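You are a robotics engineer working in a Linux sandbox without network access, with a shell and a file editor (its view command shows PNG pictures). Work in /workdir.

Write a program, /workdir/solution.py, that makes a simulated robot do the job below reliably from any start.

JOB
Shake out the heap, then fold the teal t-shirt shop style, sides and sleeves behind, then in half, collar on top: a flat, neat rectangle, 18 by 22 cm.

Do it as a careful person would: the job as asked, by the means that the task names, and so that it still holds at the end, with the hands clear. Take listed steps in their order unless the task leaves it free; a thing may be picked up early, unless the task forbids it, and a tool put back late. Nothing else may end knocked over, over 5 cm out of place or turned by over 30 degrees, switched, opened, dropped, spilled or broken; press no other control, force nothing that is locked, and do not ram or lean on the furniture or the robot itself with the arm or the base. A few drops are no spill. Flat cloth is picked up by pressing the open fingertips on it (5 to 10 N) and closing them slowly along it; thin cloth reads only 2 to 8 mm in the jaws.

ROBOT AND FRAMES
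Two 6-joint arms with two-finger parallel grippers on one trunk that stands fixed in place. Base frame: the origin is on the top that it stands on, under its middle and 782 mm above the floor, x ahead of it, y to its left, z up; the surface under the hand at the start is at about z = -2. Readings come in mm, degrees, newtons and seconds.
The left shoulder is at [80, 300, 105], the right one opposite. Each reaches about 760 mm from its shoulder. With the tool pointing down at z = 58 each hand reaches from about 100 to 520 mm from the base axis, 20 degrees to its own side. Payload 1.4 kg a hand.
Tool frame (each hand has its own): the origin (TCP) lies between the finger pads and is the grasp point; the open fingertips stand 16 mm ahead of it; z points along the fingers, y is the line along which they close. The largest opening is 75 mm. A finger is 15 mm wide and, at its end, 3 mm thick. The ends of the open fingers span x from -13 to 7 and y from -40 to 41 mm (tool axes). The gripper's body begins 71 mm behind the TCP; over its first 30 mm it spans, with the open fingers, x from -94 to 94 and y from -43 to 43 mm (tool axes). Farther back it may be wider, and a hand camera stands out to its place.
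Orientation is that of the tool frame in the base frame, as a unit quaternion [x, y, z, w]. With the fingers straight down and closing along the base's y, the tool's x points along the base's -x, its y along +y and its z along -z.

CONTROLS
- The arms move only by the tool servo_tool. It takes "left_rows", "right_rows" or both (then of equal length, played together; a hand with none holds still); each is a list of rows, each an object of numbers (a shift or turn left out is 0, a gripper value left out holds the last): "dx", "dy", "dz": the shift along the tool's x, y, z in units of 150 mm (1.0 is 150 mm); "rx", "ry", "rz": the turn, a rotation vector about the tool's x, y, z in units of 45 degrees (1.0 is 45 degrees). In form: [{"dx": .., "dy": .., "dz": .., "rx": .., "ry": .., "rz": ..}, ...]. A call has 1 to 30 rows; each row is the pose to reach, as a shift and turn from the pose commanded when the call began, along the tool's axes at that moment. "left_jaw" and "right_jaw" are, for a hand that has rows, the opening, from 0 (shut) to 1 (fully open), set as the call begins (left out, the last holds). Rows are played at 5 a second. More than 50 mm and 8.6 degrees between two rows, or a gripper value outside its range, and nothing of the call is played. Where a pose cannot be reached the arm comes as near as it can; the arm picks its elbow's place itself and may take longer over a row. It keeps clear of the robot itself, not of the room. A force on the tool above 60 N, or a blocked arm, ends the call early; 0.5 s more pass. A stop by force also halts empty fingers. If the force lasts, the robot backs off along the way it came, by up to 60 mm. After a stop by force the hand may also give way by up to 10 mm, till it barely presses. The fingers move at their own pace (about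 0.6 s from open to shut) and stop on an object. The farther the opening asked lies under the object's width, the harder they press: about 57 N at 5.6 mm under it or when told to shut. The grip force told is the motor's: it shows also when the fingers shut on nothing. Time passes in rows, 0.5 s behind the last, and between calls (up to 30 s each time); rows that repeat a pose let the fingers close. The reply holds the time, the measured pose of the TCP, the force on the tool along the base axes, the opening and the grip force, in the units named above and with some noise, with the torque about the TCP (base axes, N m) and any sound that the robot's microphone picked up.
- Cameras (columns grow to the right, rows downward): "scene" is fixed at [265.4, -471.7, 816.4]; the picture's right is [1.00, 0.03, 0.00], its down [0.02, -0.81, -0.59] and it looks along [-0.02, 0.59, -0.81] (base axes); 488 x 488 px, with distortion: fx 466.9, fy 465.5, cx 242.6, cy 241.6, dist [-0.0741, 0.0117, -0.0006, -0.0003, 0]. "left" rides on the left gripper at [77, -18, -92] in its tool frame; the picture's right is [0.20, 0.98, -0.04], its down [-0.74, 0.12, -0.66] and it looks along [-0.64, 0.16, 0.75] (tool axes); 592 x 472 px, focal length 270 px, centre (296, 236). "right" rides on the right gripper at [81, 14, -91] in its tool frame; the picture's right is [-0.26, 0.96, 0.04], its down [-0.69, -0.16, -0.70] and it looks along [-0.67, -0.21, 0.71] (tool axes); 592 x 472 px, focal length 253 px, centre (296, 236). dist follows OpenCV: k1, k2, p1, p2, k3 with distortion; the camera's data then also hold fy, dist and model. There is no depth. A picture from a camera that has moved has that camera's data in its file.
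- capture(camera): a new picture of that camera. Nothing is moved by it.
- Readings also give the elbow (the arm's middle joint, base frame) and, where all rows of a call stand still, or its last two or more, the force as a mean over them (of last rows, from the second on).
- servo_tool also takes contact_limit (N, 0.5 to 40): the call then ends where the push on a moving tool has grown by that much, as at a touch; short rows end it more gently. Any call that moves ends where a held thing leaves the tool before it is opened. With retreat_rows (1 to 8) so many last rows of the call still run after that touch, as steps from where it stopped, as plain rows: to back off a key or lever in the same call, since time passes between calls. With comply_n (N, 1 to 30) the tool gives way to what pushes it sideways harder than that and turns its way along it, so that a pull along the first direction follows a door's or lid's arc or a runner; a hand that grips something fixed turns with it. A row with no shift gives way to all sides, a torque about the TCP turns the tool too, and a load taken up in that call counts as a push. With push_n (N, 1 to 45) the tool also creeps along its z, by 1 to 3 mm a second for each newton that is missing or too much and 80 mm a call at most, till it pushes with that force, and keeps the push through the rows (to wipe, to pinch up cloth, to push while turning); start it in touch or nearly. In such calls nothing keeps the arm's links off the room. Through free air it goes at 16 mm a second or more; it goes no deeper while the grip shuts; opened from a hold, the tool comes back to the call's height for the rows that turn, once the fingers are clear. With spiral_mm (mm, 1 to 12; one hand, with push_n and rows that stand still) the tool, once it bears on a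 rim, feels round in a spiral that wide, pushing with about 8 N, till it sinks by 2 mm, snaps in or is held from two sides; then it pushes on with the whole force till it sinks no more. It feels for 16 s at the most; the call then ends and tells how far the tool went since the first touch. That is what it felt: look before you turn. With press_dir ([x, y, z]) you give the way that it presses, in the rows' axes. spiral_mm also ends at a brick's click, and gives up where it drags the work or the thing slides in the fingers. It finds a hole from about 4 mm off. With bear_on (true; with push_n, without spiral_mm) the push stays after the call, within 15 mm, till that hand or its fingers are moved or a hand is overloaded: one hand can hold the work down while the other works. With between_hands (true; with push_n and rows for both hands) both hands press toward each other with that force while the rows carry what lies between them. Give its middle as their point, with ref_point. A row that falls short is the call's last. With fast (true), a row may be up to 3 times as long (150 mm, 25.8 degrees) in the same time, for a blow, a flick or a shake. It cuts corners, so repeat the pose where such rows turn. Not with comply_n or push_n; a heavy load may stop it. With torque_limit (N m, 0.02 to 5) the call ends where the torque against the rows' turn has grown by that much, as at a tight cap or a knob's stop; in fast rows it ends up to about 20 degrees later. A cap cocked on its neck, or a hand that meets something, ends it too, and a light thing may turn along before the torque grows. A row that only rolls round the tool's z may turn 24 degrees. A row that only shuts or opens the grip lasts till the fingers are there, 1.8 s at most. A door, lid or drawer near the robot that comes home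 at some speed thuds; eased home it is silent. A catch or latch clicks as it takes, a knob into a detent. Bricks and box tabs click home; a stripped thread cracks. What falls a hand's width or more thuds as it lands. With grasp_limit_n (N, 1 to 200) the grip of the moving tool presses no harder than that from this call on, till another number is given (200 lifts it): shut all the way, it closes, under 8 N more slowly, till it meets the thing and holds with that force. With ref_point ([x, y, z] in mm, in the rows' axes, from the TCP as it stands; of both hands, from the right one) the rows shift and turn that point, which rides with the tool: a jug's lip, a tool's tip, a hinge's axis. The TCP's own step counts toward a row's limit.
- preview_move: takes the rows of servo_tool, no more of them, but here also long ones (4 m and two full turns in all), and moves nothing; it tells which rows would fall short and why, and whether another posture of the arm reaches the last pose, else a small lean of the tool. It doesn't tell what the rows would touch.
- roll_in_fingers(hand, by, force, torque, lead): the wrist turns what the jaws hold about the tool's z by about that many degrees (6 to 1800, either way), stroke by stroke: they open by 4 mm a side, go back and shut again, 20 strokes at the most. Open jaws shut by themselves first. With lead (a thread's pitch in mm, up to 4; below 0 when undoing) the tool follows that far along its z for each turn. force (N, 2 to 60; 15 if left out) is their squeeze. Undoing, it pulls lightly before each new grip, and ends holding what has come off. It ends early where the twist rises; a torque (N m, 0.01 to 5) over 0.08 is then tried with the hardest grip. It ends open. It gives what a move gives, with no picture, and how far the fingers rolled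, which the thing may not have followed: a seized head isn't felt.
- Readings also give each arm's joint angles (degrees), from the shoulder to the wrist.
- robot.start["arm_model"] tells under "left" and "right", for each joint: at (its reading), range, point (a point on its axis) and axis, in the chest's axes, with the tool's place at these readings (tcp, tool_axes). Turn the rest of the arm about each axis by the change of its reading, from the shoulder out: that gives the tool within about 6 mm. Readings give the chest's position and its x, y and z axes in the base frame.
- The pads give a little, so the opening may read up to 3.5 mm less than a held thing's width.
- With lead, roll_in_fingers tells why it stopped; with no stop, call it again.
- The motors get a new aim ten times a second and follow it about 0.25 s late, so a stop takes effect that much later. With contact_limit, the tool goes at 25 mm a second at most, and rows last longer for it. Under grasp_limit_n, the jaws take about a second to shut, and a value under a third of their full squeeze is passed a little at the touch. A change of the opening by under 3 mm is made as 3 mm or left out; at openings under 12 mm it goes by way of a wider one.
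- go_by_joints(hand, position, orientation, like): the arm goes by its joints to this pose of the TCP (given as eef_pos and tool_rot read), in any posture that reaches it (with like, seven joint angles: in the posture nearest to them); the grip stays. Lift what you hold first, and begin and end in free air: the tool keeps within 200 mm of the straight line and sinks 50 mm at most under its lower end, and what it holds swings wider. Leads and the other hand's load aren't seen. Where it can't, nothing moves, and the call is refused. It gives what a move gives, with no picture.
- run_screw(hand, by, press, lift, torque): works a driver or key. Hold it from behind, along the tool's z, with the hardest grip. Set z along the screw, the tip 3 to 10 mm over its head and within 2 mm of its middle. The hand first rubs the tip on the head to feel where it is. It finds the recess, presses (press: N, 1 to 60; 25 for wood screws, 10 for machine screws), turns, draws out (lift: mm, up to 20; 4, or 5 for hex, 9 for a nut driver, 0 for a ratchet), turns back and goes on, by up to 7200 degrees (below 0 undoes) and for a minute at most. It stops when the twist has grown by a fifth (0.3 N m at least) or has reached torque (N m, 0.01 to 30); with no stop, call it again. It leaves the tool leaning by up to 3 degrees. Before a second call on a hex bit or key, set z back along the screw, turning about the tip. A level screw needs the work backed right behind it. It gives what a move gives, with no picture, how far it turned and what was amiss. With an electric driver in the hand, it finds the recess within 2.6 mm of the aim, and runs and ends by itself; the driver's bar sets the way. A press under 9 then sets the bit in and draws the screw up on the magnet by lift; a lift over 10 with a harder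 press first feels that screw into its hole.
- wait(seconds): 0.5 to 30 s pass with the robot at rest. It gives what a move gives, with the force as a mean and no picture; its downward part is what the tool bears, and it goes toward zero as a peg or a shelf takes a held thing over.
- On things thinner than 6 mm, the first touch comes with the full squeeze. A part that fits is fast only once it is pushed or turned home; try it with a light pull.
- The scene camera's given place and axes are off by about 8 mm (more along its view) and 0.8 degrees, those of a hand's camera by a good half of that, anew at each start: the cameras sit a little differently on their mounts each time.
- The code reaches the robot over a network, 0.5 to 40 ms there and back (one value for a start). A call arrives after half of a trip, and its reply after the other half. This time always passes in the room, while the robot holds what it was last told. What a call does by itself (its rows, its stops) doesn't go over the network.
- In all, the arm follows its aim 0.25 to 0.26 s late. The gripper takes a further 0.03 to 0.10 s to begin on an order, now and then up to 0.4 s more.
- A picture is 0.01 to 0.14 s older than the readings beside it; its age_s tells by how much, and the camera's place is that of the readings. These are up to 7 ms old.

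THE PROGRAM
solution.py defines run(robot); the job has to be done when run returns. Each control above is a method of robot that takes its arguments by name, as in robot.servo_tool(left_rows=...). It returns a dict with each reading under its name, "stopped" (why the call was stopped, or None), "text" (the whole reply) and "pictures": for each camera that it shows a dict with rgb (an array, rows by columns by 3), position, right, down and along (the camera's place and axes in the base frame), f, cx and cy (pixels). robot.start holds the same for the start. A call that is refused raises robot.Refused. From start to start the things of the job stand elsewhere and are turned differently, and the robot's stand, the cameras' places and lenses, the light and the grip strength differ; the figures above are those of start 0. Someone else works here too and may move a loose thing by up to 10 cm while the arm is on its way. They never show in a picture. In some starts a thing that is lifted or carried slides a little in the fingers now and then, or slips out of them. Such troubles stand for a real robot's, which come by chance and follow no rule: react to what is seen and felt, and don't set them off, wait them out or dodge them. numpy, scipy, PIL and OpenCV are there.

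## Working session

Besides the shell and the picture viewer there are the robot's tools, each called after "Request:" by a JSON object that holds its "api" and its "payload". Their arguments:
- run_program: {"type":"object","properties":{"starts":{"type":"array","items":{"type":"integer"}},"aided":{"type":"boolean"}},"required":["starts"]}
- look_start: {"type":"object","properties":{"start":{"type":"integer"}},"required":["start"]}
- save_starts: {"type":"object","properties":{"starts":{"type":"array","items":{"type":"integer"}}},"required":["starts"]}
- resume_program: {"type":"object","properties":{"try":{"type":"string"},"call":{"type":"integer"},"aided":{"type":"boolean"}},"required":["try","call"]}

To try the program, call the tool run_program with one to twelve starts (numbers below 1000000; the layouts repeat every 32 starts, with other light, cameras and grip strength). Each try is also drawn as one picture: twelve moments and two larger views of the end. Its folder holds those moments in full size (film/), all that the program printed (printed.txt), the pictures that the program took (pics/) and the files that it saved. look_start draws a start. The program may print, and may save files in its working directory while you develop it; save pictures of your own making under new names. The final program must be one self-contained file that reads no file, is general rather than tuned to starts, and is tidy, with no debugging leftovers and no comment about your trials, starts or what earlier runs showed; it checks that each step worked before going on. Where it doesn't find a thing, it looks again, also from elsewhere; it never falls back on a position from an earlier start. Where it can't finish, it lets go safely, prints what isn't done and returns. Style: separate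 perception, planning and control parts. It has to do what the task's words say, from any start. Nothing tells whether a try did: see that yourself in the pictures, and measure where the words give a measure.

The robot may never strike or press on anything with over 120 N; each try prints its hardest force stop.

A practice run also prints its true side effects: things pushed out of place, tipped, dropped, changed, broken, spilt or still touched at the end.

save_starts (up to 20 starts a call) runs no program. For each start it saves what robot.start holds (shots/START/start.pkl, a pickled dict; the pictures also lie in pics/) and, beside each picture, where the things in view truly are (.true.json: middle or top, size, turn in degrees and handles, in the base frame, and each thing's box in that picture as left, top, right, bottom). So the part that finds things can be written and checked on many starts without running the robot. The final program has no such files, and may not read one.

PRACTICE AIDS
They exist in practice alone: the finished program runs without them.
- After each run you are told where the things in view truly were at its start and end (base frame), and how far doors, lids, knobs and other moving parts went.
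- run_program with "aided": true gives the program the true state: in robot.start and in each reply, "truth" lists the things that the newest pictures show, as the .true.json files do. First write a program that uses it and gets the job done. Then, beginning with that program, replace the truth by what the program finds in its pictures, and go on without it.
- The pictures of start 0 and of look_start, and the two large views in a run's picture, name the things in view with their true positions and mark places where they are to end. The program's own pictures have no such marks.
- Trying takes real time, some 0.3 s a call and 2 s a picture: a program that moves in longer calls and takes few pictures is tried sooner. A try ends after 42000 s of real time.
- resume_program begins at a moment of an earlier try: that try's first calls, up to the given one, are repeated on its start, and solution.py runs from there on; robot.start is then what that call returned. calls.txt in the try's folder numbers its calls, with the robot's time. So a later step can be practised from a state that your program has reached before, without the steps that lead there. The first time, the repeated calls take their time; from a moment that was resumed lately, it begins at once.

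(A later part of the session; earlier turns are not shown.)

```bash
cd /workdir && cat src/00_head.py src/10_arm.py src/20_camera.py
```

```text
"""Shakes out a heaped t-shirt and folds it shop style with two arms.

Parts: geometry and arm model, perception, planning, control, and the job's steps.
Lengths are mm in the base frame and angles radians, unless a name says otherwise.
"""
import collections
import contextlib
import functools
import itertools

import cv2
import numpy as np
from scipy import ndimage
from scipy.spatial import cKDTree
from scipy.spatial.transform import Rotation

HANDS = ("left", "right")
SIDE = {"left": 1.0, "right": -1.0}
OTHER = {"left": "right", "right": "left"}
UP = np.array([0.0, 0.0, 1.0])


class Setback(Exception):
    """A step did not work; the shirt has to be looked at anew."""


# ======================================================================================================
# Geometry and arm model
# ======================================================================================================

def about(axis, angle):
    """The rotation matrix about a coordinate axis, for one angle or an array of them."""
    i, j = (axis + 1) % 3, (axis + 2) % 3
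    turn = np.zeros(np.shape(angle) + (3, 3))
    turn[..., axis, axis] = 1
    turn[..., i, i] = turn[..., j, j] = np.cos(angle)
    turn[..., j, i] = np.sin(angle)
    turn[..., i, j] = -turn[..., j, i]
    return turn


rx, ry, rz = (functools.partial(about, axis) for axis in range(3))


def wrap(angle, period=2 * np.pi):
    return (angle + period / 2) % period - period / 2


def midrange(values):
    return (np.min(values) + np.max(values)) / 2


def norm(v):
    return np.linalg.norm(v, axis=-1)


def unit(v):
    v = np.asarray(v, float)
    return v / max(norm(v), 1e-9)


def across(v):
    """The plane vector a quarter turn to the left of v."""
    return np.array([-v[1], v[0]])


def heading(v):
    return np.arctan2(v[1], v[0])


def bearing(a):
    return np.array([np.cos(a), np.sin(a)])


def turn_between(a, b):
    return np.arccos(np.clip((np.sum(a * b) - 1) / 2, -1, 1))


SHOULDER = np.array([20.0, 0.0, 105.0])
UPPER_ARM, FOREARM, FOREARM_BEND, WRIST_LINK = 264.0, 252.2, np.radians(13.76), 74.1
WRIST_TO_TCP = np.array([44.0, 0.0, 166.1])
JOINT_LOW = np.radians([-140.0, -40.0, 24.0, -86.0, -86.0, -115.0])
JOINT_HIGH = np.radians([140.0, 115.0, 170.0, 86.0, 86.0, 115.0])
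JOINT_HOME = np.radians([0.0, 25.0, 72.0, 83.0, 0.0, 0.0])
MIRROR = {"left": np.ones(6), "right": np.array([-1.0, 1, 1, 1, -1, -1])}
FINGER_TIP = np.array([[-13.0, 0.0, 16.0], [7.0, 0.0, 16.0]])
JAW_SPAN = 75.0
# Spheres (x, y, z, radius) round the hand, in the tool frame, and round the wrist motor, in its link's frame.
HAND_BALLS = np.array([[-3, 0, 2, 16], [-15, 0, -28, 30], [-40, 0, -62, 48], [-44, 0, -88, 62],
                       [-44, 0, -130, 40], [-44, 0, -166, 45], [12, 0, -122, 22], [48, 0, -112, 24],
                       [86, 0, -102, 38]], float)
WRIST_BALLS = np.array([[-62, 0, 0, 52], [-45, 0, -45, 42]], float)
BALL_RADII = np.r_[HAND_BALLS[:, 3], WRIST_BALLS[:, 3], 60, 70, 62, 55, 50, 45, np.full(6, 40.0)]
WRIST_BALL, FIRST_ARM_BALL = 5, len(HAND_BALLS) + len(WRIST_BALLS)


class Arm:
    """Kinematics of one arm. Joint vectors are motor angles; `offset` is what the links truly differ by."""

    def __init__(self, hand, offset=np.zeros(6)):
        self.hand = hand
        self.base = np.array([60.0, 300.0 * SIDE[hand], 0.0])
        self.origin, self.offset = self.base, np.zeros(6)
        if offset.any():
            self.origin = self.base + self.pose(JOINT_HOME)[0] - self.pose(JOINT_HOME + offset)[0]
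            self.offset = offset

    def read(self, reading):
        j, s = reading[self.hand + "_joint angles"], SIDE[self.hand]
        return np.radians([-s * j[0], j[1], j[3], j[4], -s * (j[5] - 90), -s * j[6]])

    def _chain(self, q):
        q = q + self.offset
        yaw = rz(q[0])
        shoulder = self.origin + yaw @ SHOULDER
        elbow = shoulder + yaw @ ry(q[1])[:, 2] * UPPER_ARM
        knuckle = elbow + yaw @ ry(q[1] + q[2] - FOREARM_BEND)[:, 2] * FOREARM
        link = yaw @ ry(q[1] + q[2] + q[3])
        return shoulder, elbow, knuckle, knuckle + link[:, 2] * WRIST_LINK, link, link @ rx(q[4]) @ rz(q[5])

    def pose(self, q):
        """Place and axes of the tool."""
        *_, wrist, _, axes = self._chain(q)
        return wrist + axes @ WRIST_TO_TCP, axes

    def balls(self, q):
        """Centres of the spheres that cover the arm, in the order of BALL_RADII."""
        shoulder, elbow, knuckle, wrist, link, axes = self._chain(q)
        s = np.arange(6)[:, None] / 5
        return np.vstack([wrist + (WRIST_TO_TCP + HAND_BALLS[:, :3]) @ axes.T, wrist + WRIST_BALLS[:, :3] @ link.T,
                          elbow + s * (knuckle - elbow), shoulder + s * (elbow - shoulder)])

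    def solve(self, place, axes):
        """Joints for a pose of the tool, or None."""
        wrist = place - axes @ WRIST_TO_TCP - self.origin
        yaw = heading(wrist)
        local = rz(-yaw) @ axes
        swing = -np.arcsin(np.clip(local[1, 2], -1, 1))
        pitch = (np.arctan2(local[0, 2], local[2, 2]) + 1.2) % (2 * np.pi) - 1.2
        roll = heading((ry(pitch) @ rx(swing)).T @ local[:, 0])
        out = np.hypot(wrist[0], wrist[1]) - SHOULDER[0] - WRIST_LINK * np.sin(pitch)
        lift, bend = self._two_links(out, wrist[2] - SHOULDER[2] - WRIST_LINK * np.cos(pitch), FOREARM)
        q = np.array([yaw, lift, bend + FOREARM_BEND, pitch - lift - bend - FOREARM_BEND, swing, roll]) - self.offset
        return q if allowed(q) else None

    def solve_place(self, place, wrists):
        """For rows of the three wrist joints: the joints that put the TCP at a place, and the tool's axes."""
        flex, swing, roll = (wrists + self.offset[3:]).T
        link = ry(flex)
        hand = link @ rx(swing) @ rz(roll)
        x, y, z = (ry(-FOREARM_BEND)[:, 2] * FOREARM + link[:, :, 2] * WRIST_LINK + hand @ WRIST_TO_TCP).T
        aim = place - self.origin
        out = np.sqrt(np.maximum(aim[0] ** 2 + aim[1] ** 2 - y ** 2, 0))
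        lift, bend = self._two_links(np.where(out > 0, out, np.nan) - SHOULDER[0], aim[2] - SHOULDER[2], np.hypot(x, z))
        yaw, bend = heading(aim) - np.arctan2(y, out), bend - np.arctan2(x, z)
        return np.c_[yaw, lift, bend, flex, swing, roll] - self.offset, rz(yaw) @ ry(lift + bend) @ hand

    @staticmethod
    def _two_links(out, rise, second):
        c = (out ** 2 + rise ** 2 - UPPER_ARM ** 2 - second ** 2) / (2 * UPPER_ARM * second)
        bend = np.arccos(np.where(np.abs(c) < 0.985, c, np.nan))
        return np.arctan2(out, rise) - np.arctan2(second * np.sin(bend), UPPER_ARM + second * c), bend


def allowed(q):
    return np.all((q >= JOINT_LOW - 1e-6) & (q <= JOINT_HIGH + 1e-6), axis=-1)


NOMINAL = {hand: Arm(hand) for hand in HANDS}


def gap_between(balls_a, balls_b):
    return (norm(balls_a[:, None] - balls_b) - BALL_RADII[:, None] - BALL_RADII).min()


# ======================================================================================================
# Perception: cameras and their calibration on the table's grain
# ======================================================================================================

CELL, MAP_CORNER, MAP_SHAPE = 2.0, np.array([780.0, 560.0]), (410, 530)
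MAP_X, MAP_Y = np.meshgrid(*(np.float32(c - CELL * np.arange(n)) for c, n in zip(MAP_CORNER, MAP_SHAPE)),
                           indexing="ij")
OPEN_TABLE = (MAP_X > 200) & (np.abs(MAP_Y) < 340)
SPHERE = np.array([unit(np.array(c) - 1) for c in np.ndindex(3, 3, 3)])


def cell_to_xy(cells):
    return MAP_CORNER - CELL * np.asarray(cells, float)[..., ::-1]


def xy_to_cell(xy):
    return ((MAP_CORNER - np.asarray(xy, float)[..., :2]) / CELL)[..., ::-1]


def disc(radius):
    size = 2 * int(round(radius / CELL)) + 1
    return cv2.getStructuringElement(cv2.MORPH_ELLIPSE, (size, size))


def grow(mask, radius):
    """Dilates a map mask by so many mm; erodes it where the radius is below 0."""
    return (cv2.dilate if radius > 0 else cv2.erode)(mask.astype(np.uint8), disc(abs(radius))) > 0


class View:
    """One picture with its camera's model and the pixels that the robot does not hide."""

    def __init__(self, camera, picture, reading):
        self.camera = camera
        self.rgb = np.ascontiguousarray(picture["rgb"])
        self.focal = np.array([picture["f"], picture.get("fy", picture["f"])])
        self.centre = np.array([picture["cx"], picture["cy"]])
        self.k1, self.k2 = picture.get("dist", (0.0, 0.0))[:2]
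        axes = np.array([picture["right"], picture["down"], picture["along"]]).T
        self.given = np.array(picture["position"], float), Rotation.from_matrix(axes).as_matrix()
        self.place, self.axes = self.given
        self.joints = {hand: NOMINAL[hand].read(reading) for hand in HANDS}
        self.free = np.full(self.rgb.shape[:2], 255, np.uint8)
        for solid in self._robot_solids(reading):
            pixels, depth = self.project(solid)
            if np.sum(depth > 5) > 2:
                outline = cv2.convexHull(np.clip(pixels[depth > 5], -9000, 9000).astype(np.int32))
                cv2.fillConvexPoly(self.free, outline, 0)

    def _robot_solids(self, reading):
        yield UP * 30 + 62 * SPHERE
        yield np.vstack([UP * z + 30 * SPHERE for z in (60, 300)])
        for hand, arm in NOMINAL.items():
            first = FIRST_ARM_BALL if hand == self.camera else 0
            for centre, radius in zip(arm.balls(self.joints[hand])[first:], BALL_RADII[first:]):
                yield centre + radius * SPHERE
            yield np.vstack([arm.base + UP * z + 45 * SPHERE for z in (30, 70)])
        if self.camera in HANDS:
            tcp, axes = NOMINAL[self.camera].pose(self.joints[self.camera])
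            finger = np.array([(x, y, z) for xs, ys, z in (((-14, 11), (-5, 8), 20), ((-70, -10), (-5, 30), -46),
                                                           ((-70, -10), (-5, 30), -70)) for x in xs for y in ys], float)
            finger[:, 1] += reading[self.camera + "_width"] / 2
            body = np.array(list(itertools.product((-85, -8), (-55, 55), (-60, -125))))
            for solid in (finger, finger * [1, -1, 1], body):
                yield tcp + solid @ axes.T

    def project(self, points):
        local = (points - self.place) @ self.axes
        plain = local[..., :2] / np.maximum(local[..., 2:], 1)
        if self.k1:
            r2 = np.minimum(np.sum(plain ** 2, -1, keepdims=True), 1.0)
            plain = plain * (1 + self.k1 * r2 + self.k2 * r2 ** 2)
        return plain * self.focal + self.centre, local[..., 2]

    def rays_to(self, xy, z):
        """Directions, in the camera's frame, toward points of a level plane."""
        return (np.c_[xy, np.full(len(xy), z)] - self.place) @ self.axes

    def on_plane(self, z, window=np.s_[:]):
        """The picture laid on the map, or a window of it, at height z, and where it is seen."""
        pixels, depth = self.project(np.dstack([MAP_X[window], MAP_Y[window], np.full_like(MAP_X[window], z)]))
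        pixels[depth < 1] = -9
        flat = cv2.remap(np.dstack([self.rgb, self.free]), pixels.astype(np.float32), None, cv2.INTER_LINEAR)
        return flat[..., :3].astype(np.float32), flat[..., 3] > 250


def texture(rgb, valid):
    """Contrast-normalised fine detail of a picture, and where it is valid."""
    def blur(image, sigma):
        return cv2.GaussianBlur(image * valid, (0, 0), sigma) / (cv2.GaussianBlur(valid, (0, 0), sigma) + 1e-4)

    grey, valid = np.log(rgb.mean(-1) + 10), grow(valid, -4).astype(np.float32)
    detail = blur(grey, 0.7) - blur(grey, 3)
    return detail / np.sqrt(blur(detail ** 2, 3) + 1e-4) * valid, valid


def grain(view, z):
    """The texture of the bare table in a view."""
    rgb, seen = view.on_plane(z)
    bare = rgb[..., 2] < 0.95 * np.maximum(rgb[..., 0], 0.8 * rgb[..., 1])
    return texture(rgb, seen & bare & (np.abs(MAP_Y) < 440) & (MAP_X < 680))


def match_grain(first, second, reach, half=18):
    """Pairs of map places that show the same patch of table in two textures, or None."""
    (a, a_valid), (b, b_valid) = first, second
    b = np.pad(b, reach)
    pairs = []
    for i, j in itertools.product(*(range(half, n - half, 24) for n in MAP_SHAPE)):
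        patch = np.s_[i - half:i + half + 1, j - half:j + half + 1]
        if a_valid[patch].mean() < 0.8 or b_valid[patch].mean() < 0.6:
            continue
        around = b[i - half:i + half + 1 + 2 * reach, j - half:j + half + 1 + 2 * reach]
        score = cv2.matchTemplate(around, a[patch], cv2.TM_CCORR) / (np.sum(a[patch] ** 2) + 1e-6)
        _, top, _, (u, v) = cv2.minMaxLoc(score)
        if top > 0.35 and 0 < u < 2 * reach and 0 < v < 2 * reach:
            du, dv = (0.5 * (lo - hi) / (lo - 2 * top + hi - 1e-9)
                      for lo, hi in ((score[v, u - 1], score[v, u + 1]), (score[v - 1, u], score[v + 1, u])))
            pairs.append(((j, i), (j + u + du - reach, i + v + dv - reach)))
    if len(pairs) < 10:
        return None
    pairs = np.array(pairs, np.float32)
    fit, agree = cv2.findHomography(pairs[:, 0], pairs[:, 1], cv2.RANSAC, 1.2)
    if fit is None or agree.sum() < max(10, 0.3 * len(pairs)):
        return None
    return cell_to_xy(pairs[agree.ravel() > 0])


class Calibration:
    """Table height, joint offsets and camera mounts, adjusted till all views agree on the table's grain."""

    HAND_SPREAD = np.r_[np.radians([0.2, 0.2, 0.2, 2.5, 2, 2]), np.radians([0.3] * 3), [4.0] * 3]
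    SCENE_SPREAD = np.r_[np.radians([0.5] * 3), 6, 6, 8]
    PLAY_SPREAD = np.radians([0.1, 0.1, 0.1, 0.3, 0.3, 0.3])
    SPREAD = np.r_[4.0, HAND_SPREAD, HAND_SPREAD, SCENE_SPREAD]
    SLOTS = {"left": np.arange(1, 13), "right": np.arange(13, 25), "scene": np.arange(25, 31)}
    TABLE_GUESS = -4.0

    def __init__(self):
        self.values = np.zeros(len(self.SPREAD))

    @property
    def table(self):
        return self.TABLE_GUESS + self.values[0]

    def arm(self, hand):
        return Arm(hand, self.values[self.SLOTS[hand]][:6])

    def correct(self, view):
        view.place, view.axes = self._camera(view, np.r_[self.values[self.SLOTS[view.camera]], np.zeros(6)])
        return view

    def fit(self, views):
        """Adjusts the values; tells whether both hands' pictures could be tied together."""
        for reach in (36, 6):
            textures = [grain(self.correct(view), self.table) for view in views]
            links = []
            for i, j in itertools.combinations(range(len(views)), 2):
                pairs = match_grain(textures[i], textures[j], reach)
                if pairs is not None:
                    links.append([(k, views[k].rays_to(pairs[:, n], self.table)) for n, k in enumerate((i, j))])
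            tied = [views[k].camera for link in links for k, _ in link]
            if min(tied.count(hand) for hand in HANDS) < 6:
                return False
            self._adjust(views, links)
        return True

    @staticmethod
    def _camera(view, x):
        place, axes = view.given
        if view.camera == "scene":
            return place + x[3:6], Rotation.from_rotvec(x[:3]).as_matrix() @ axes
        q = view.joints[view.camera]
        read_tcp, read_axes = NOMINAL[view.camera].pose(q)
        tcp, tool = Arm(view.camera, x[:6]).pose(q + x[12:])
        turn = tool @ read_axes.T
        return tcp + turn @ (place - read_tcp) + tool @ x[9:12], turn @ axes @ Rotation.from_rotvec(x[6:9]).as_matrix()

    def _adjust(self, views, links, step=1e-3):
        def hit(camera, rays, z):
            way = rays @ camera[1].T
            return camera[0][:2] + way[:, :2] * (z - camera[0][2]) / way[:, 2:]

        shared = len(self.SPREAD)
        spread = np.r_[self.SPREAD, np.tile(self.PLAY_SPREAD, len(views))]
        slots = [np.r_[self.SLOTS[view.camera], shared + 6 * i + np.arange(6)] for i, view in enumerate(views)]
        x = np.zeros(len(spread))
        for tolerance in (30, 15, 6, 2, 2):
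            z = self.TABLE_GUESS + x[0] * spread[0]
            cameras = [[self._camera(view, (x[k] + nudge) * spread[k]) for nudge in step * np.eye(len(k) + 1)[:, 1:]]
                       for view, k in zip(views, slots)]
            normal, slope = np.eye(len(x)), -x
            for link in links:
                jacobian, miss = np.zeros((len(link[0][1]), 2, len(x))), 0
                for sign, (i, rays) in zip((1, -1), link):
                    hits = np.array([hit(camera, rays, z) for camera in cameras[i]])
                    miss = miss + sign * hits[0]
                    jacobian[:, :, slots[i]] += sign * (hits[1:] - hits[0]).transpose(1, 2, 0) / step
                    jacobian[:, :, 0] += sign * (hit(cameras[i][0], rays, z + spread[0]) - hits[0])
                weight = 0.25 / (1 + (norm(miss) / tolerance) ** 2)
                weighted = (jacobian * weight[:, None, None]).reshape(-1, len(x))
                normal += weighted.T @ jacobian.reshape(-1, len(x))
                slope = slope - weighted.T @ miss.ravel()
            x = x + np.linalg.solve(normal, slope)
        self.values = (x * spread)[:shared]
```

```bash
cd /workdir && cat src/25_cloth.py
```

```text
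# ======================================================================================================
# Perception: the shirt on the table
# ======================================================================================================

def tints(rgb):
    """Logarithmic green-over-red and blue-over-green of a picture."""
    level = np.log(np.asarray(rgb, np.float32) + 8)
    return level[..., 1] - level[..., 0], level[..., 2] - level[..., 1]


def is_teal(rgb):
    green, blue = tints(rgb)
    return (green > 0.14) & (blue > -0.55 * green - 0.02) & (blue < 0.7 * green)


def is_foreign(rgb):
    """Colours that the wooden table does not have."""
    green, blue = tints(rgb)
    return (green > 0.1) | (green + blue > 0.35)


def is_blue(rgb):
    green, blue = tints(rgb)
    return (blue > 0.04) & (green + blue > 0.1)


def is_robot(rgb):
    green, blue = tints(rgb)
    return (np.abs(green) < 0.13) & (np.abs(blue) < 0.15) & (rgb.mean(-1) < 105)


def largest_part(mask):
    count, labels, stats, _ = cv2.connectedComponentsWithStats(mask.astype(np.uint8))
    return labels == 1 + np.argmax(stats[1:, cv2.CC_STAT_AREA]) if count > 1 else np.zeros_like(mask, bool)


def evenly(polygon, spacing=4.0):
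    """Evenly spaced places round a polygon."""
    edge = np.vstack([polygon, polygon[:1]])
    way = np.r_[0, np.cumsum(norm(np.diff(edge, axis=0)))]
    at = np.linspace(0, way[-1], max(int(way[-1] / spacing), 8), endpoint=False)
    return np.c_[np.interp(at, way, edge[:, 0]), np.interp(at, way, edge[:, 1])]


def outline_of(mask):
    """The outer edge of a map mask, anticlockwise seen from above."""
    contours, _ = cv2.findContours(mask.astype(np.uint8), cv2.RETR_EXTERNAL, cv2.CHAIN_APPROX_NONE)
    return evenly(ndimage.gaussian_filter1d(cell_to_xy(max(contours, key=len)[:, 0]), 1.5, axis=0, mode="wrap"))


def sample(image, xy):
    cells = np.round(xy_to_cell(xy)).astype(int)
    return image[np.clip(cells[..., 1], 0, MAP_SHAPE[0] - 1), np.clip(cells[..., 0], 0, MAP_SHAPE[1] - 1)]


def normals_of(outline, reach=3):
    """Outward directions along an anticlockwise outline."""
    along = np.roll(outline, -reach, 0) - np.roll(outline, reach, 0)
    return np.c_[along[:, 1], -along[:, 0]] / np.maximum(norm(along), 1e-9)[:, None]


def distance_to(mask):
    return CELL * np.minimum(cv2.distanceTransform((~mask).astype(np.uint8), cv2.DIST_L2, 5), 500)


def paint(polygon):
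    return cv2.fillPoly(np.zeros(MAP_SHAPE, np.uint8), [np.round(8 * xy_to_cell(polygon)).astype(np.int32)], 1, shift=3) > 0


def hull_of(mask):
    """The convex hull of a map mask."""
    return paint(cv2.convexHull(np.c_[MAP_X[mask], MAP_Y[mask]])[:, 0]) if mask.any() else mask


class Plane:
    """Several views laid on the map at one height."""

    def __init__(self, views, z):
        self.layers = [(rgb, seen & ~is_robot(rgb)) for rgb, seen in (view.on_plane(z) for view in views)]
        self.looks = sum(seen.astype(int) for _, seen in self.layers)

    def agreed(self, test, least):
        """Where most views pass a test of their colour, in patches that have at least the given radius."""
        votes = sum((test(rgb) & seen).astype(int) for rgb, seen in self.layers)
        return grow(grow(votes > 0.6 * self.looks, -least), least)


class Cloth:
    """The shirt's footprint on the table, merged from several views, and the other things round it."""

    def __init__(self, views, table, earlier=None):
        flat, raised = (Plane(views, table + height) for height in (4, 50))
        self.views, self.table, self.looks = views, table, flat.looks
        self.teal = largest_part(grow(grow(flat.agreed(is_teal, 2), 4), -4))
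        self.mask = ndimage.binary_fill_holes(self.teal)
        self.print_area = self.unteal_area(self.mask)
        self.others = np.where(grow(self.mask, 12), earlier is not None and earlier.others, flat.agreed(is_foreign, 8))
        self.others_at_first = self.others if earlier is None else earlier.others_at_first
        rims = np.where(grow(self.mask, 40), earlier is not None and earlier.standing,
                        raised.agreed(is_blue, 6) & (raised.looks > 1) & OPEN_TABLE)
        self.standing = hull_of(rims & largest_part(grow(rims, 25)))
        self.area = self.mask.sum() * CELL ** 2
        if self.area > 0:
            self.middle = np.array([MAP_X[self.mask].mean(), MAP_Y[self.mask].mean()], float)
            self.outline = outline_of(self.mask)
            self.normals = normals_of(self.outline)

    def unteal_area(self, within):
        return np.sum(grow(within & ~self.teal & (self.looks > 0), -4)) * CELL ** 2

    def drift(self):
        """How far the largest of the other things has been dragged beyond the place where it lay at first."""
        return distance_to(self.others_at_first)[largest_part(self.others & OPEN_TABLE) & (MAP_X < 600)].max(initial=0)

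    def relief(self):
        """A map of the cloth's height: where the views' textures agree best, and 0 where they do not agree."""
        def agreement(height):
            textures = [texture(*view.on_plane(self.table + height, window)) for view in self.views]
            products = sum(np.multiply(*pair) for pair in itertools.combinations(textures, 2))
            alike, overlap = ndimage.gaussian_filter(products, (0, 5, 5))
            return alike / (overlap + 0.2)

        inside, heights, relief = hull_of(self.mask), np.arange(0, 66, 3), np.zeros(MAP_SHAPE, np.uint8)
        window = ndimage.find_objects(grow(inside, 20).astype(int))[0]
        scores = np.array(list(map(agreement, heights)))
        relief[window] = heights[scores.argmax(0)] * (scores.max(0) > 0.3)
        return cv2.medianBlur(relief * inside, 9).astype(float)

    def fully_seen(self):
        return self.area > 0 and np.mean(sample(self.looks, self.outline + 12 * self.normals) < 2) < 0.03

    def ends(self):
        """The two places on the edge that lie farthest apart."""
        apart = norm(self.outline[:, None] - self.outline)
        return self.outline[list(np.unravel_index(apart.argmax(), apart.shape))]

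    def inward(self, xy, radius=45.0):
        """The direction from a place on the edge into the cloth."""
        near = self.mask & (np.hypot(MAP_X - xy[0], MAP_Y - xy[1]) < radius)
        return unit(np.array([MAP_X[near].mean(), MAP_Y[near].mean()]) - xy if near.any() else self.middle - xy)

    def corners(self, radius=40.0):
        """Places where the edge juts out, each with the angle that the cloth fills round it."""
        kernel = disc(radius).astype(np.float32)
        filled = 2 * np.pi * sample(cv2.filter2D(self.mask.astype(np.float32), -1, kernel / kernel.sum()), self.outline)
        filled = ndimage.gaussian_filter1d(filled, 1.0, mode="wrap")
        sharpest = (filled == ndimage.minimum_filter1d(filled, 19, mode="wrap")) & (filled < np.radians(160))
        return list(zip(self.outline[sharpest], filled[sharpest]))

    def edge_near(self, xy):
        return self.outline[norm(self.outline - xy).argmin()]


# Half of the flat shirt, as (across, from the hem up); the other half is its mirror image.
HEM_CORNER, ARMPIT, CUFF_LOW, CUFF_HIGH, SHOULDER_END, NECK_SIDE, NECK = HALF_SHIRT = np.array(
    [[156.0, 0], [156, 250], [193, 231], [245, 306], [153, 377], [53, 430], [0, 419]])
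SLEEVE_ROOT = np.array([185.0, 348.0])
OTHER_SIDE = np.array([-1.0, 1.0])
PATTERN = np.vstack([HALF_SHIRT, HALF_SHIRT[-2::-1] * OTHER_SIDE])
PATTERN_AREA = cv2.contourArea(PATTERN.astype(np.float32))
PATTERN_MIDDLE = np.array([0.0, 215.0])
PATTERN_EDGE = evenly(PATTERN)
FOLDED_WIDTH, FOLDED_LENGTH = 180.0, 220.0
CREASE = FOLDED_WIDTH / 2 - 4


def shape_with(folded):
    """The pattern's edge when the given sides (1, -1) are folded in."""
    low, high = (side * CREASE if side in folded else side * np.inf for side in (-1, 1))
    return evenly(np.c_[np.clip(PATTERN_EDGE[:, 0], low, high), PATTERN_EDGE[:, 1]])


class Layout:
    """Where the flat pattern lies: its middle, the heading from collar to hem, and its size; or an array of such."""

    def __init__(self, middle, hemward, scale=1.0):
        self.middle, self.hemward, self.scale = np.asarray(middle, float), hemward, scale
        self.axes = np.stack([across(bearing(hemward)).T, -bearing(hemward).T], -2)

    def place(self, points):
        return self.middle + self.scale * (np.asarray(points, float) - PATTERN_MIDDLE) @ self.axes

    def local(self, xy):
        return PATTERN_MIDDLE + (xy - self.middle) @ self.axes.T / self.scale


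class Match:
    """The layout of the pattern that best explains a footprint, and how well it does.

    With `hemward`, the shirt is known to lie at about that heading, with the sides in `folded` folded in.
    """

    def __init__(self, cloth, hemward=None, folded=()):
        self.cloth, self.folded = cloth, folded
        self.shape = shape_with(folded)
        self.normals = normals_of(self.shape, 2)
        self.layout = max(map(self._refine, self._guesses(hemward)), key=self._score)
        self.inside = paint(self.layout.place(self.shape))
        self.cover = np.sum(self.inside & cloth.mask) / self.inside.sum()
        self.spill = np.sum(cloth.mask & ~grow(self.inside, 8)) / self.inside.sum()
        self.on_edge = self._agreement(self.layout) > 0.5
        self.is_open = self.cover > 0.62 and self.on_edge.mean() > 0.33
        self.face_up = cloth.print_area > 400

    def follows(self, a, b):
        """The share of the pattern's edge from corner a to corner b along which the cloth's edge runs."""
        return self.on_edge[norm(self.shape - a) + norm(self.shape - b) < norm(a - b) + 0.1].mean()

    def hem_shows(self):
        sides = [self.follows(HEM_CORNER * (side, 1), ARMPIT * (side, 1)) for side in (1, -1)]
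        return self.cover > 0.42 and self.spill < 0.06 and self.follows(-HEM_CORNER, HEM_CORNER) > 0.6 and min(sides) > 0.3

    def hem_is_neat(self):
        return self.on_edge[self.shape[:, 1] < 120].mean() > 0.92

    def edge_at(self, point, is_corner=False):
        """The place on the cloth's edge that stands for a point of the pattern."""
        xy = self.layout.place(point)
        return self.cloth.edge_near(xy + 40 * is_corner * unit(xy - self.layout.middle))

    def flaw(self):
        """How far the cloth falls short of the shape or juts out of it, leaving out sleeves that are yet to be folded."""
        def counts(points):
            u, v = points.T
            return np.isin(np.sign(u), self.folded) | (np.abs(u) < 110) | (v < 170)

        jut = sample(distance_to(self.inside), self.cloth.outline[counts(self.layout.local(self.cloth.outline))])
        return max(np.percentile(self._shortfall(self.shape[counts(self.shape)]), 96), np.percentile(jut, 98))

    def sleeve_flaw(self):
        """How far the sleeves fall short of showing beside the shoulders."""
        return self._shortfall(np.array([SLEEVE_ROOT, SLEEVE_ROOT * OTHER_SIDE])).max()

    def is_spread(self, tolerance):
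        """Whether the shirt lies face down and in shape, with little of its length lost in rumples."""
        rumpled = 2 * FOLDED_LENGTH * (1 - self.layout.scale)
        return self.is_open and not self.face_up and max(self.flaw(), self.sleeve_flaw(), rumpled) < tolerance

    def _shortfall(self, points):
        return sample(distance_to(self.cloth.mask), self.layout.place(points))

    def cuff_corner(self, side):
        """The upper corner of a cuff, or None where the sleeve is doubled over."""
        for tip, angle in self.cloth.corners():
            point = self.layout.local(tip)
            if norm(point - CUFF_HIGH * (side, 1)) < 55 and point[1] > 278 and angle < np.radians(130):
                return tip
        return None

    def crease_at(self, side, length):
        """How far a folded side's edge truly lies from the middle line, at so many mm from the hem."""
        u, v = self.layout.local(self.cloth.outline).T
        on_crease = (side * self.cloth.normals @ self.layout.axes[0] > 0.7) & (np.abs(v - length) < 25)
        return np.median(side * u[on_crease]) if on_crease.any() else CREASE

    def _guesses(self, about_heading, count=12, step=8.0):
        outline, normals = self.cloth.outline[::2] - self.cloth.middle, self.cloth.normals[::2]
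        headings = np.radians(range(0, 360, 4)) if about_heading is None else about_heading + np.radians(range(-40, 41, 4))
        bins = np.arange(-240, 241, step)
        peaks = []
        for hemward in headings:
            trial = Layout((0, 0), hemward)
            i, j = np.nonzero(normals @ (self.normals[::2] @ trial.axes).T > np.cos(np.radians(15)))
            shifts = outline[i] - trial.place(self.shape[::2])[j]
            votes = cv2.GaussianBlur(np.histogram2d(*shifts.T, bins=(bins, bins))[0], (0, 0), 1.2)
            _, top, _, cell = cv2.minMaxLoc(votes.T)
            peaks.append((top, Layout(self.cloth.middle + bins[list(cell)] + step / 2, hemward)))
        tops = np.array([top for top, _ in peaks])
        best = np.flatnonzero(tops == ndimage.maximum_filter1d(tops, 3, mode="wrap"))
        return [peaks[k][1] for k in best[np.argsort(-tops[best])][:count]]

    def _pairs(self, layout):
        """For each place on the pattern's edge: the offset to the cloth's edge, and how alike they run."""
        edge, normals = layout.place(self.shape), self.normals @ layout.axes
        nearest = cKDTree(self.cloth.outline).query(edge)[1]
        alike = np.clip((np.sum(normals * self.cloth.normals[nearest], 1) - 0.8) / 0.15, 0, 1)
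        return edge, normals, self.cloth.outline[nearest] - edge, alike

    def _refine(self, layout):
        for tolerance in (20, 14, 10, 7, 7):
            edge, normals, offset, alike = self._pairs(layout)
            arm = edge - layout.middle
            jacobian = np.c_[normals, arm[:, 0] * normals[:, 1] - arm[:, 1] * normals[:, 0], np.sum(arm * normals, 1)]
            weighted = jacobian.T * alike * np.exp(-0.5 * (norm(offset) / tolerance) ** 2)
            prior = np.array([0.5, 0.5, 1e4, 1e6])
            change = np.linalg.solve(weighted @ jacobian + np.diag(prior),
                                     weighted @ np.sum(offset * normals, 1) + prior * [0, 0, 0, 1 - layout.scale])
            layout = Layout(layout.middle + change[:2], layout.hemward + change[2],
                            np.clip(layout.scale + change[3], 0.93, 1.07))
        return layout

    def _agreement(self, layout):
        _, _, offset, alike = self._pairs(layout)
        return alike * np.exp(-0.5 * (norm(offset) / 10) ** 2)

    def _score(self, layout):
        spill = np.sum(self.cloth.mask & ~paint(layout.place(self.shape))) * CELL ** 2
        return self._agreement(layout).mean() - (0.5 if self.folded else 2) * spill / PATTERN_AREA


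class Packet:
    """Measures of the folded shirt."""

    FLAT_HEIGHT = 37.0

    def __init__(self, cloth):
        hull = cv2.convexHull(cloth.outline.astype(np.float32))
        self.width, self.length = sorted(cv2.minAreaRect(hull)[1])
        self.fill = cv2.contourArea(hull) / (self.width * self.length)
        self.inner = grow(hull_of(cloth.mask), -20)
        self.front_shows = cloth.unteal_area(self.inner) > 600
        self.relief = cloth.relief()
        self.bulge = self.relief.max() - self.FLAT_HEIGHT

    def humps(self, count=5, apart=45.0):
        """The highest places, moved in from the edge."""
        heights, places = cv2.GaussianBlur(cv2.dilate(self.relief + 1, disc(16)), (0, 0), 4) * self.inner, []
        for _ in range(count):
            places.append(cell_to_xy(cv2.minMaxLoc(heights)[3]))
            heights[np.hypot(MAP_X - places[-1][0], MAP_Y - places[-1][1]) < apart] = 0
        return places

    def is_neat(self, tolerance):
        return (max(abs(self.width - FOLDED_WIDTH), abs(self.length - FOLDED_LENGTH), self.bulge) < tolerance
                and self.fill > 0.85 and self.front_shows)
```

```bash
cd /workdir && cat src/30_motion.py src/32_grips.py src/35_places.py
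```

```text
# ======================================================================================================
# Planning: postures and paths
# ======================================================================================================

ARM_GAP, HOVER = 25.0, 70.0
ROW_SHIFT, ROW_TURN = 48.0, np.radians(8.3)
WRIST_GRID = np.radians(list(itertools.product(range(1, 86, 12), range(-45, 46, 15), range(-96, 97, 16))))
WRIST_NUDGES = np.radians(list(itertools.product(range(-9, 10, 3), repeat=3)))
Grip = collections.namedtuple("Grip", "xy axes")


def tool_axes(facing, lean=0.0):
    """Fingers down with the camera looking toward the heading `facing`, then swung out that way by `lean`."""
    return rz(facing) @ ry(np.pi - lean)


def posture(hand, degrees):
    return np.radians(degrees) * MIRROR[hand]


PARKED = {hand: posture(hand, (20, -25, 88, 85, 30, -100)) for hand in HANDS}


class Space:
    """Knows where the arms may be, and finds postures and paths there."""

    # Room that is left to things which stand on the table: round their footprints, and over the table.
    STANDING_BERTH, STANDING_HEIGHT = 32.0, 70.0

    def __init__(self, calibration):
        self.arms = {hand: calibration.arm(hand) for hand in HANDS}
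        self.table = calibration.table
        self.to_standing = np.full(MAP_SHAPE, np.inf)

    def margin(self, hand, q):
        """Least room from an arm to the table, things on it, the mast, the arms' feet, its own axis and the room's sides."""
        arm = self.arms[hand]
        balls = arm.balls(q)
        ahead, radii = balls[:FIRST_ARM_BALL], BALL_RADII[:FIRST_ARM_BALL]
        foot = np.vstack([balls[-6:-2], arm.base + UP * 20, arm.base + UP * 60])
        low = balls[:, 2] - BALL_RADII < 300
        return min((ahead[2:, 2] - radii[2:]).min() - self.table + 8,
                   (np.maximum(sample(self.to_standing, ahead) - self.STANDING_BERTH,
                               ahead[:, 2] - self.table - self.STANDING_HEIGHT) - radii).min(),
                   (norm(balls[:, :2]) - BALL_RADII - np.where(balls[:, 2] - BALL_RADII < 90, 66, 36)).min(),
                   (norm(ahead[:, None] - foot) - radii[:, None]).min() - 53,
                   *(norm((balls[0] - each.base)[:2]) - 150 for each in self.arms.values()),
                   (balls[WRIST_BALL] - arm.base)[:2] @ bearing(q[0]) - 55,
                   385 - (np.abs(balls[low, 1]) + BALL_RADII[low]).max())

    def gap(self, joints):
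        return gap_between(*(self.arms[hand].balls(joints[hand]) for hand in HANDS))

    def outward(self, hand, place):
        return heading(place[:2] - self.arms[hand].base[:2])

    def solve(self, hand, place, axes):
        q = self.arms[hand].solve(np.asarray(place, float), axes)
        return q if q is not None and self.margin(hand, q) > 0 else None

    def nearest(self, hand, place, axes):
        """Joints for a place, with the tool turned away from the wanted axes as little as the arm needs."""
        best = self.solve(hand, place, axes)
        if best is not None:
            return best
        wrists = WRIST_GRID
        for _ in range(2):
            joints, tools = self.arms[hand].solve_place(place, wrists)
            usable = allowed(joints)
            likeness = np.sum(tools[usable] * axes * [0.2, 0.4, 1.0], axis=(1, 2)) - 0.2 * joints[usable, 4] ** 2
            best = next((q for q in joints[usable][np.argsort(-likeness)[:800]] if self.margin(hand, q) > 0), None)
            if best is None:
                raise Setback("a place is out of reach")
            wrists = best[3:] + WRIST_NUDGES
        return best

    def touching(self, xy, axes, height=0.0):
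        """The TCP's place when the lowest part of the fingertips stands over xy, `height` above the table."""
        tips = FINGER_TIP @ axes.T
        lowest = np.average(tips, 0, np.exp(-tips[:, 2] / 3))
        return np.r_[xy - lowest[:2], self.table + height - tips[:, 2].min()]

    def over(self, hand, xy, axes, height):
        """Joints that put the fingertips over xy, with the tool as near to the wanted axes as may be."""
        for _ in range(2):
            q = self.nearest(hand, self.touching(np.asarray(xy, float), axes, height), axes)
            axes = self.arms[hand].pose(q)[1]
        return q

    def along(self, hand, grip, waypoint):
        return self.over(hand, waypoint[:2], rz(waypoint[3]) @ grip.axes, waypoint[2])

    def stations(self, grips, height):
        return {hand: self.over(hand, *grip, height) for hand, grip in grips.items()}

    def shifted(self, hand, q, shift):
        """Joints that move the TCP by a shift while the wrist stays as it is."""
        place, axes = self.arms[hand].pose(q)
        moved = self.arms[hand].solve_place(place + shift, q[None, 3:])[0][0]
        return moved if allowed(moved) else self.nearest(hand, place + shift, axes)

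    def pinches(self, hand, xy, closing, slack, leans):
        """Grips at xy whose jaws close within `slack` degrees of a line, with their costs."""
        for twist, lean in itertools.product(range(-90, 270, 15), leans):
            axes, skew = tool_axes(heading(closing) + np.radians(twist + 90), np.radians(lean)), abs(wrap(twist, 180))
            q = self.solve(hand, self.touching(xy, axes, -6), axes) if skew <= slack else None
            if q is not None and self.solve(hand, self.touching(xy, axes, 25), axes) is not None:
                yield np.radians(skew + 1.5 * abs(lean - 10)) + 0.25 * q[5] ** 2, Grip(xy, axes)

    def path(self, start, goal, straight=True, pace=1.0):
        """Rows of joints for both arms from start to goal; with `straight` the TCPs keep to lines."""
        def between(hand, s):
            q = start[hand] + s * (goal[hand] - start[hand])
            if straight and s < 1:
                a, b = ends[hand]
                on_line = self.arms[hand].solve_place(a + s * (b - a), q[None, 3:])[0][0]
                return on_line if allowed(on_line) else q
            return q

        def strain(hand, rows):
            poses = [NOMINAL[hand].pose(q) for q in rows]
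            return max(max(norm(b[0] - a[0]) / (ROW_SHIFT * pace), turn_between(a[1], b[1]) / (ROW_TURN * max(pace, 1)))
                       for a, b in zip(poses, poses[1:]))

        ends = {hand: [self.arms[hand].pose(q[hand])[0] for q in (start, goal)] for hand in goal}
        count = 1
        while count < 200:
            rows = {hand: [between(hand, k / count) for k in range(1, count + 1)] for hand in goal}
            worst = max(strain(hand, [start[hand]] + rows[hand]) for hand in goal)
            if worst <= 1:
                return [{**start, **{hand: rows[hand][k] for hand in goal}} for k in range(count)]
            count = max(count + 1, int(count * worst))
        if straight:
            return self.path(start, goal, False, pace)
        raise Setback("no path was found")

    def is_clear(self, start, rows):
        """Whether rows keep their distances, or at least come no nearer than the start is."""
        least_gap = min(ARM_GAP, self.gap(start) - 3)
        least = {hand: min(0.0, self.margin(hand, start[hand])) - 6 for hand in HANDS}
        return all(self.gap(row) > least_gap and all(self.margin(hand, row[hand]) > least[hand] for hand in HANDS)
                   for row in rows)

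    def detour(self, start, goal, straight, pace, depth=3):
        """A path that is bent, where an arm would be cramped on it, by turning the tool."""
        rows = self.path(start, goal, straight, pace)
        room = [min(self.margin(hand, row[hand]) for hand in goal) for row in rows[:-1]]
        if depth and min(room, default=0) < -4:
            with contextlib.suppress(Setback):
                worst = rows[np.argmin(room)]
                via = {hand: self.nearest(hand, *self.arms[hand].pose(worst[hand])) for hand in goal}
                return (self.detour(start, via, straight, pace, depth - 1)
                        + self.detour({**start, **via}, goal, straight, pace, depth - 1))
        return rows

    def route(self, start, stations, straight=True, pace=1.0):
        rows = []
        for goal in stations:
            rows += self.detour(rows[-1] if rows else start, goal, straight, pace)
        return rows

    def passage(self, start, goal):
        """Rows that take empty hands through free air: together or in turn, and round by stand-offs where need be."""
        def stand_off(joints):
            return {hand: joints[hand] + random.random(6) * (PARKED[hand] - joints[hand]) for hand in goal}

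        def height(joints, hand):
            return self.arms[hand].pose(joints[hand])[0][2]

        random = np.random.default_rng(0)
        floor = {hand: min(height(start, hand), height(goal, hand), 130) - 12 for hand in goal}
        for stations in [[goal], [PARKED, goal]] + [[stand_off(start), stand_off(goal), goal] for _ in range(40)]:
            for turns in ([goal], *itertools.permutations([hand] for hand in goal)):
                rows = self.route(start, [{hand: station[hand] for hand in hands} for hands in turns for station in stations],
                                  False, 2)
                if self.is_clear(start, rows) and all(height(row, hand) > floor[hand] for row in rows for hand in goal):
                    return rows
        raise Setback("the way is not clear")


# ======================================================================================================
# Planning: grips
# ======================================================================================================

MOST_TURN, MOST_TWIST = np.radians(97), np.radians(45)
NARROW, WIDE, EASY_REACH = 26.0, 44.0, 360.0
LEANS = np.array([-30, -20, -10, 0, 10, 20, 30, 38, 45])
# What a hand is to do: its path, the line along which its jaws should close, by how many degrees they may
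# miss that line, how far they open, and by how many degrees the hand may lean.
Track = collections.namedtuple("Track", "path closing slack opening leans", defaults=[90, NARROW, LEANS])


def waypoints(places, heights, yaws=0.0):
    """Rows of a path: the fingertips' place, their height over the table, and the hand's turn."""
    return np.c_[places, np.broadcast_to(heights, len(places)), np.broadcast_to(yaws, len(places))]


def is_uncrossed(tracks):
    return abs(wrap(heading(tracks["left"].path[0] - tracks["right"].path[0]) - np.pi / 2)) < MOST_TURN


def assignments(tracks):
    """The ways to give one or two tracks to the hands, the more natural one first."""
    tracks = sorted(tracks, key=lambda track: -track.path[0, 1])
    if len(tracks) == 1:
        reach = {hand: norm(tracks[0].path[:, :2] - NOMINAL[hand].base[:2]) for hand in HANDS}
        return [{hand: tracks[0]} for hand in sorted(HANDS, key=lambda hand: np.abs(reach[hand] - EASY_REACH).max())]
    return filter(is_uncrossed, (dict(zip(HANDS, order)) for order in (tracks, tracks[::-1])))


def grips_for(space, ground, hand, track):
    """Grips at the start of a track, with costs that grow where the hand has to twist on the way."""
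    for cost, grip in space.pinches(hand, track.path[0, :2], track.closing, track.slack, track.leans):
        if ground.is_bare(grip.xy + np.outer([-0.5, 0.5], grip.axes[:2, 1]) * track.opening):
            with contextlib.suppress(Setback):
                reached = space.arms[hand].pose(space.along(hand, grip, track.path[-1]))[1]
                twist = turn_between(reached, rz(track.path[-1, 3]) @ grip.axes)
                if twist < MOST_TWIST:
                    yield cost + 2 * twist, grip


def grip_choices(space, ground, tracks):
    """Grips for the hands in `tracks` with which the arms keep apart along their paths, best first."""
    @functools.cache
    def sweep(hand, k):
        grip, path = options[hand][k][1], tracks[hand].path
        with contextlib.suppress(Setback):
            return [space.arms[hand].balls(space.along(hand, grip, point))
                    for point in (path[-1], np.r_[grip.xy, HOVER, 0], *path[:-1:5])]
        return None

    options = {hand: list(grips_for(space, ground, hand, track)) for hand, track in tracks.items()}
    costs = functools.reduce(np.add.outer, (np.array([cost for cost, _ in found]) for found in options.values()))
    for choice in zip(*np.unravel_index(np.argsort(costs, None), costs.shape)) if costs.size else ():
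        sweeps = list(map(sweep, tracks, choice))
        if all(sweeps) and (len(sweeps) == 1 or all(gap_between(a, b) > ARM_GAP + 3 for a, b in zip(*sweeps))):
            yield {hand: options[hand][k][1] for hand, k in zip(tracks, choice)}


# ======================================================================================================
# Planning: where the shirt is laid
# ======================================================================================================

HEADINGS = np.arange(-180, 180, 5)
GRID_ROWS = np.array(list(itertools.product(HEADINGS, range(220, 441, 10), range(-90, 211, 10))), float)
GRID = Layout(GRID_ROWS[:, 1:], np.radians(GRID_ROWS[:, 0]))
SHAKE_SPOT = np.array([310.0, 20.0])


def excess(value, limit, tolerance):
    return np.maximum((value - limit) / tolerance, 0) ** 2


def jointly(*costs):
    return np.sqrt(sum(cost ** 2 for cost in costs))


def best_layouts(costs):
    """From costs over the grid, the cheapest layout of each heading with its cost."""
    for rows in np.split(np.arange(len(costs)), len(HEADINGS)):
        k = rows[costs[rows].argmin()]
        yield costs[k], Layout(GRID.middle[k], GRID.hemward[k])


def cheapest(items, count=None):
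    """The things of (cost, thing) pairs in the order of their costs."""
    return [thing for _, thing in sorted(items, key=lambda item: item[0])[:count]]


class Ground:
    """Rates how badly places and layouts suit lying cloth, a pinch or a passing hand; 1 is about the limit."""

    def __init__(self, cloth):
        self.to_others = distance_to(cloth.others) - distance_to(~cloth.others)
        self.to_standing = distance_to(cloth.standing)
        self.wariness = np.interp(cloth.drift(), (9, 25), (0.7, 4.0))
        to_mast = np.hypot(MAP_X, MAP_Y)
        self.roomy_side = 1 if np.sum(MAP_Y[cloth.others]) <= 0 else -1
        reach = {hand: np.hypot(MAP_X - arm.base[0], MAP_Y - arm.base[1]) for hand, arm in NOMINAL.items()}
        self.lying = (excess(to_mast, 95, -30) + sum(excess(r, 125, -45) for r in reach.values())
                      + excess(MAP_X, 570, 60) + excess(MAP_X, 70, -50) + excess(np.abs(MAP_Y), 350, 35)
                      + excess(self.to_standing, 35, -25))
        self.passing, self.pinch = {}, {}
        for hand, arm in NOMINAL.items():
            past_mast = (arm.base[0] * SIDE[hand] * -MAP_Y + abs(arm.base[1]) * MAP_X) / np.maximum(reach[hand], 1)
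            self.passing[hand] = jointly(excess(reach[hand], 235, -60), excess(reach[hand], 450, 230),
                                         excess(reach[OTHER[hand]], 230, -110), excess(to_mast, 200, -100),
                                         excess(past_mast, 150, -80), excess(np.abs(MAP_Y), 260, 70),
                                         excess(self.to_standing, 80, -25))
            self.pinch[hand] = jointly(self.passing[hand], excess(reach[hand], 480, 150), excess(self.to_others, 80, -52))

    def is_bare(self, fingers):
        return sample(self.to_others, fingers).min() > 15

    def covered(self, points, layouts=GRID):
        """A measure of how much of a shape lies on other things."""
        return np.mean([np.maximum(25 - sample(self.to_others, layouts.place(point)), 0) for point in points], 0) / 12

    @staticmethod
    def worst(image, points, layouts=GRID):
        return np.max([sample(image, layouts.place(point)) for point in points], 0)

    @staticmethod
    def pair(images, points, layouts=GRID):
        """The cost of the left hand at the first point of the pattern while the right hand is at the second."""
        places = dict(zip(HANDS, map(layouts.place, points)))
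        costs = [sample(images[hand], places[hand]) for hand in HANDS]
        outs = {hand: places[hand] - NOMINAL[hand].base[:2] for hand in HANDS}
        for hand, other in OTHER.items():
            wrist = places[other] - 80 * outs[other] / norm(outs[other])[..., None] - NOMINAL[hand].base[:2]
            way, length = outs[hand].T / norm(outs[hand]), norm(outs[hand]) - 80
            aside, beyond = -SIDE[hand] * np.sum(wrist.T * across(way), 0), np.sum(wrist.T * way, 0) - length
            costs.append(excess(np.where(beyond > 0, np.hypot(aside, beyond), aside), 240, -150))
        return jointly(*costs)


class Hold:
    """Both hands carry the shirt. The hold's frame has x forward and the left hand on its y axis."""

    def __init__(self, space, grips, cloth_middle):
        self.space, self.grips = space, grips
        line = grips["left"].xy - grips["right"].xy
        self.middle, self.span = grips["right"].xy + line / 2, norm(line)
        self.turn = wrap(heading(line) - np.pi / 2)
        self.axes = {hand: rz(-self.turn) @ grips[hand].axes for hand in HANDS}
        self.cloth_side = np.sign((cloth_middle - self.middle) @ bearing(self.turn))

    def at(self, middle, height, turn=0.0, slack=0.0, flip=0.0):
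        """Joints of both arms. With `flip` 1 the jaws' line is mirrored, as when the shirt is turned over."""
        sideways = across(bearing(turn)) * (self.span - slack) / 2
        for apart in np.radians([0, 8, 16, 24, 32]):
            joints = {hand: self.space.over(hand, middle + SIDE[hand] * sideways, rz(turn) @ rx(-SIDE[hand] * apart)
                                            @ rz(-2 * flip * wrap(heading(axes[:, 1]), np.pi / 2)) @ axes, height)
                      for hand, axes in self.axes.items()}
            if self.space.gap(joints) > ARM_GAP + 3:
                return joints
        raise Setback("the arms would meet")

    def flips(self, lay):
        return float(self.cloth_side == lay.sense)

    def aloft(self, lay, ahead=0.0, slack=10.0):
        """Where the shirt hangs free to be shaken."""
        return self.at(SHAKE_SPOT + (ahead, 0), max(lay.depth + 80, 430), 0.0, slack, self.flips(lay) / 2)

    def lifting(self, lay):
        return [self.at(self.middle + share * (SHAKE_SPOT - self.middle), height, (1 - share) * self.turn, 10 * share,
                        share * self.flips(lay) / 2) for share, height in ((0.2, 70), (0.5, 160), (0.8, 280))] + [self.aloft(lay)]

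    def shaking(self, lay):
        fore, back, rest = (self.aloft(lay, ahead) for ahead in (55, -55, 0))
        return [fore, fore, back, back] * 3 + [rest] * 3

    def widen(self, lay, by=15.0):
        """Widens the hold, if the shirt can still be shaken then."""
        self.span += by
        with contextlib.suppress(Setback):
            if self.span < 540 and self.shaking(lay):
                return True
        self.span -= by
        return False

    def can_lift(self, lay):
        with contextlib.suppress(Setback):
            start = self.space.stations(self.grips, 10)
            return self.space.is_clear(start, self.space.route(start, self.lifting(lay) + self.shaking(lay)[:3]))
        return False

    def way_down(self, lay):
        """Rows from aloft to the start of a lay, those of the lay, and whether it swings; None if there is no way."""
        with contextlib.suppress(Setback):
            space, start = self.space, self.aloft(lay)
            first, swing, rest = lay.legs(self)
            lead, rows = space.route(start, [first]), space.route(first, swing, pace=3)
            rows += space.route(rows[-1] if rows else first, rest)
            if space.is_clear(start, lead + rows):
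                return lead, rows, bool(swing)
        return None


class Lay:
    """The path that lays a hanging shirt down: it ends with the hold's middle at `end`, going along `way`."""

    # Rows of a swing, as (ahead of its turning point, above the height at which the shirt just touches).
    SWING = np.array([(230, 75), (115, 75), (0, 65), (0, 45), (15, -35), (55, -150), (110, -235)])
    HELD_BORDER = 22.0

    def __init__(self, layout, held, shape):
        left, right = layout.place(held)
        self.layout, self.end, self.turn = layout, (left + right) / 2, wrap(heading(left - right) - np.pi / 2)
        ahead = (layout.place(shape) - self.end) @ bearing(self.turn)
        self.sense = -np.sign(ahead.mean())
        self.way, self.depth = self.sense * bearing(self.turn), np.abs(ahead).max()
        self.end = self.end - self.HELD_BORDER * self.way

    def legs(self, hold):
        """The station to start from, those of the swing (none where there is room to drag), and the slow ones."""
        def station(back, height, share=0.5):
            return hold.at(self.end - back * self.way, height, self.turn, flip=share * hold.flips(self))

        landing = [station(75, 50, 1), station(0, 10, 1)]
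        for back in np.arange(self.depth + 20, self.depth - 150, -15):
            try:
                if back >= self.depth - 10:
                    return (station(back, self.depth + 45), [],
                            [station(back - 10, self.depth - 10), station(back / 2, self.depth / 2 - 15)] + landing)
                swing = [station(back - ahead, self.depth + above * min(1, self.depth / 425))
                         for ahead, above in self.SWING]
                return swing[0], swing[1:], landing
            except Setback:
                continue
        raise Setback("there is no room to lay the shirt down")
```

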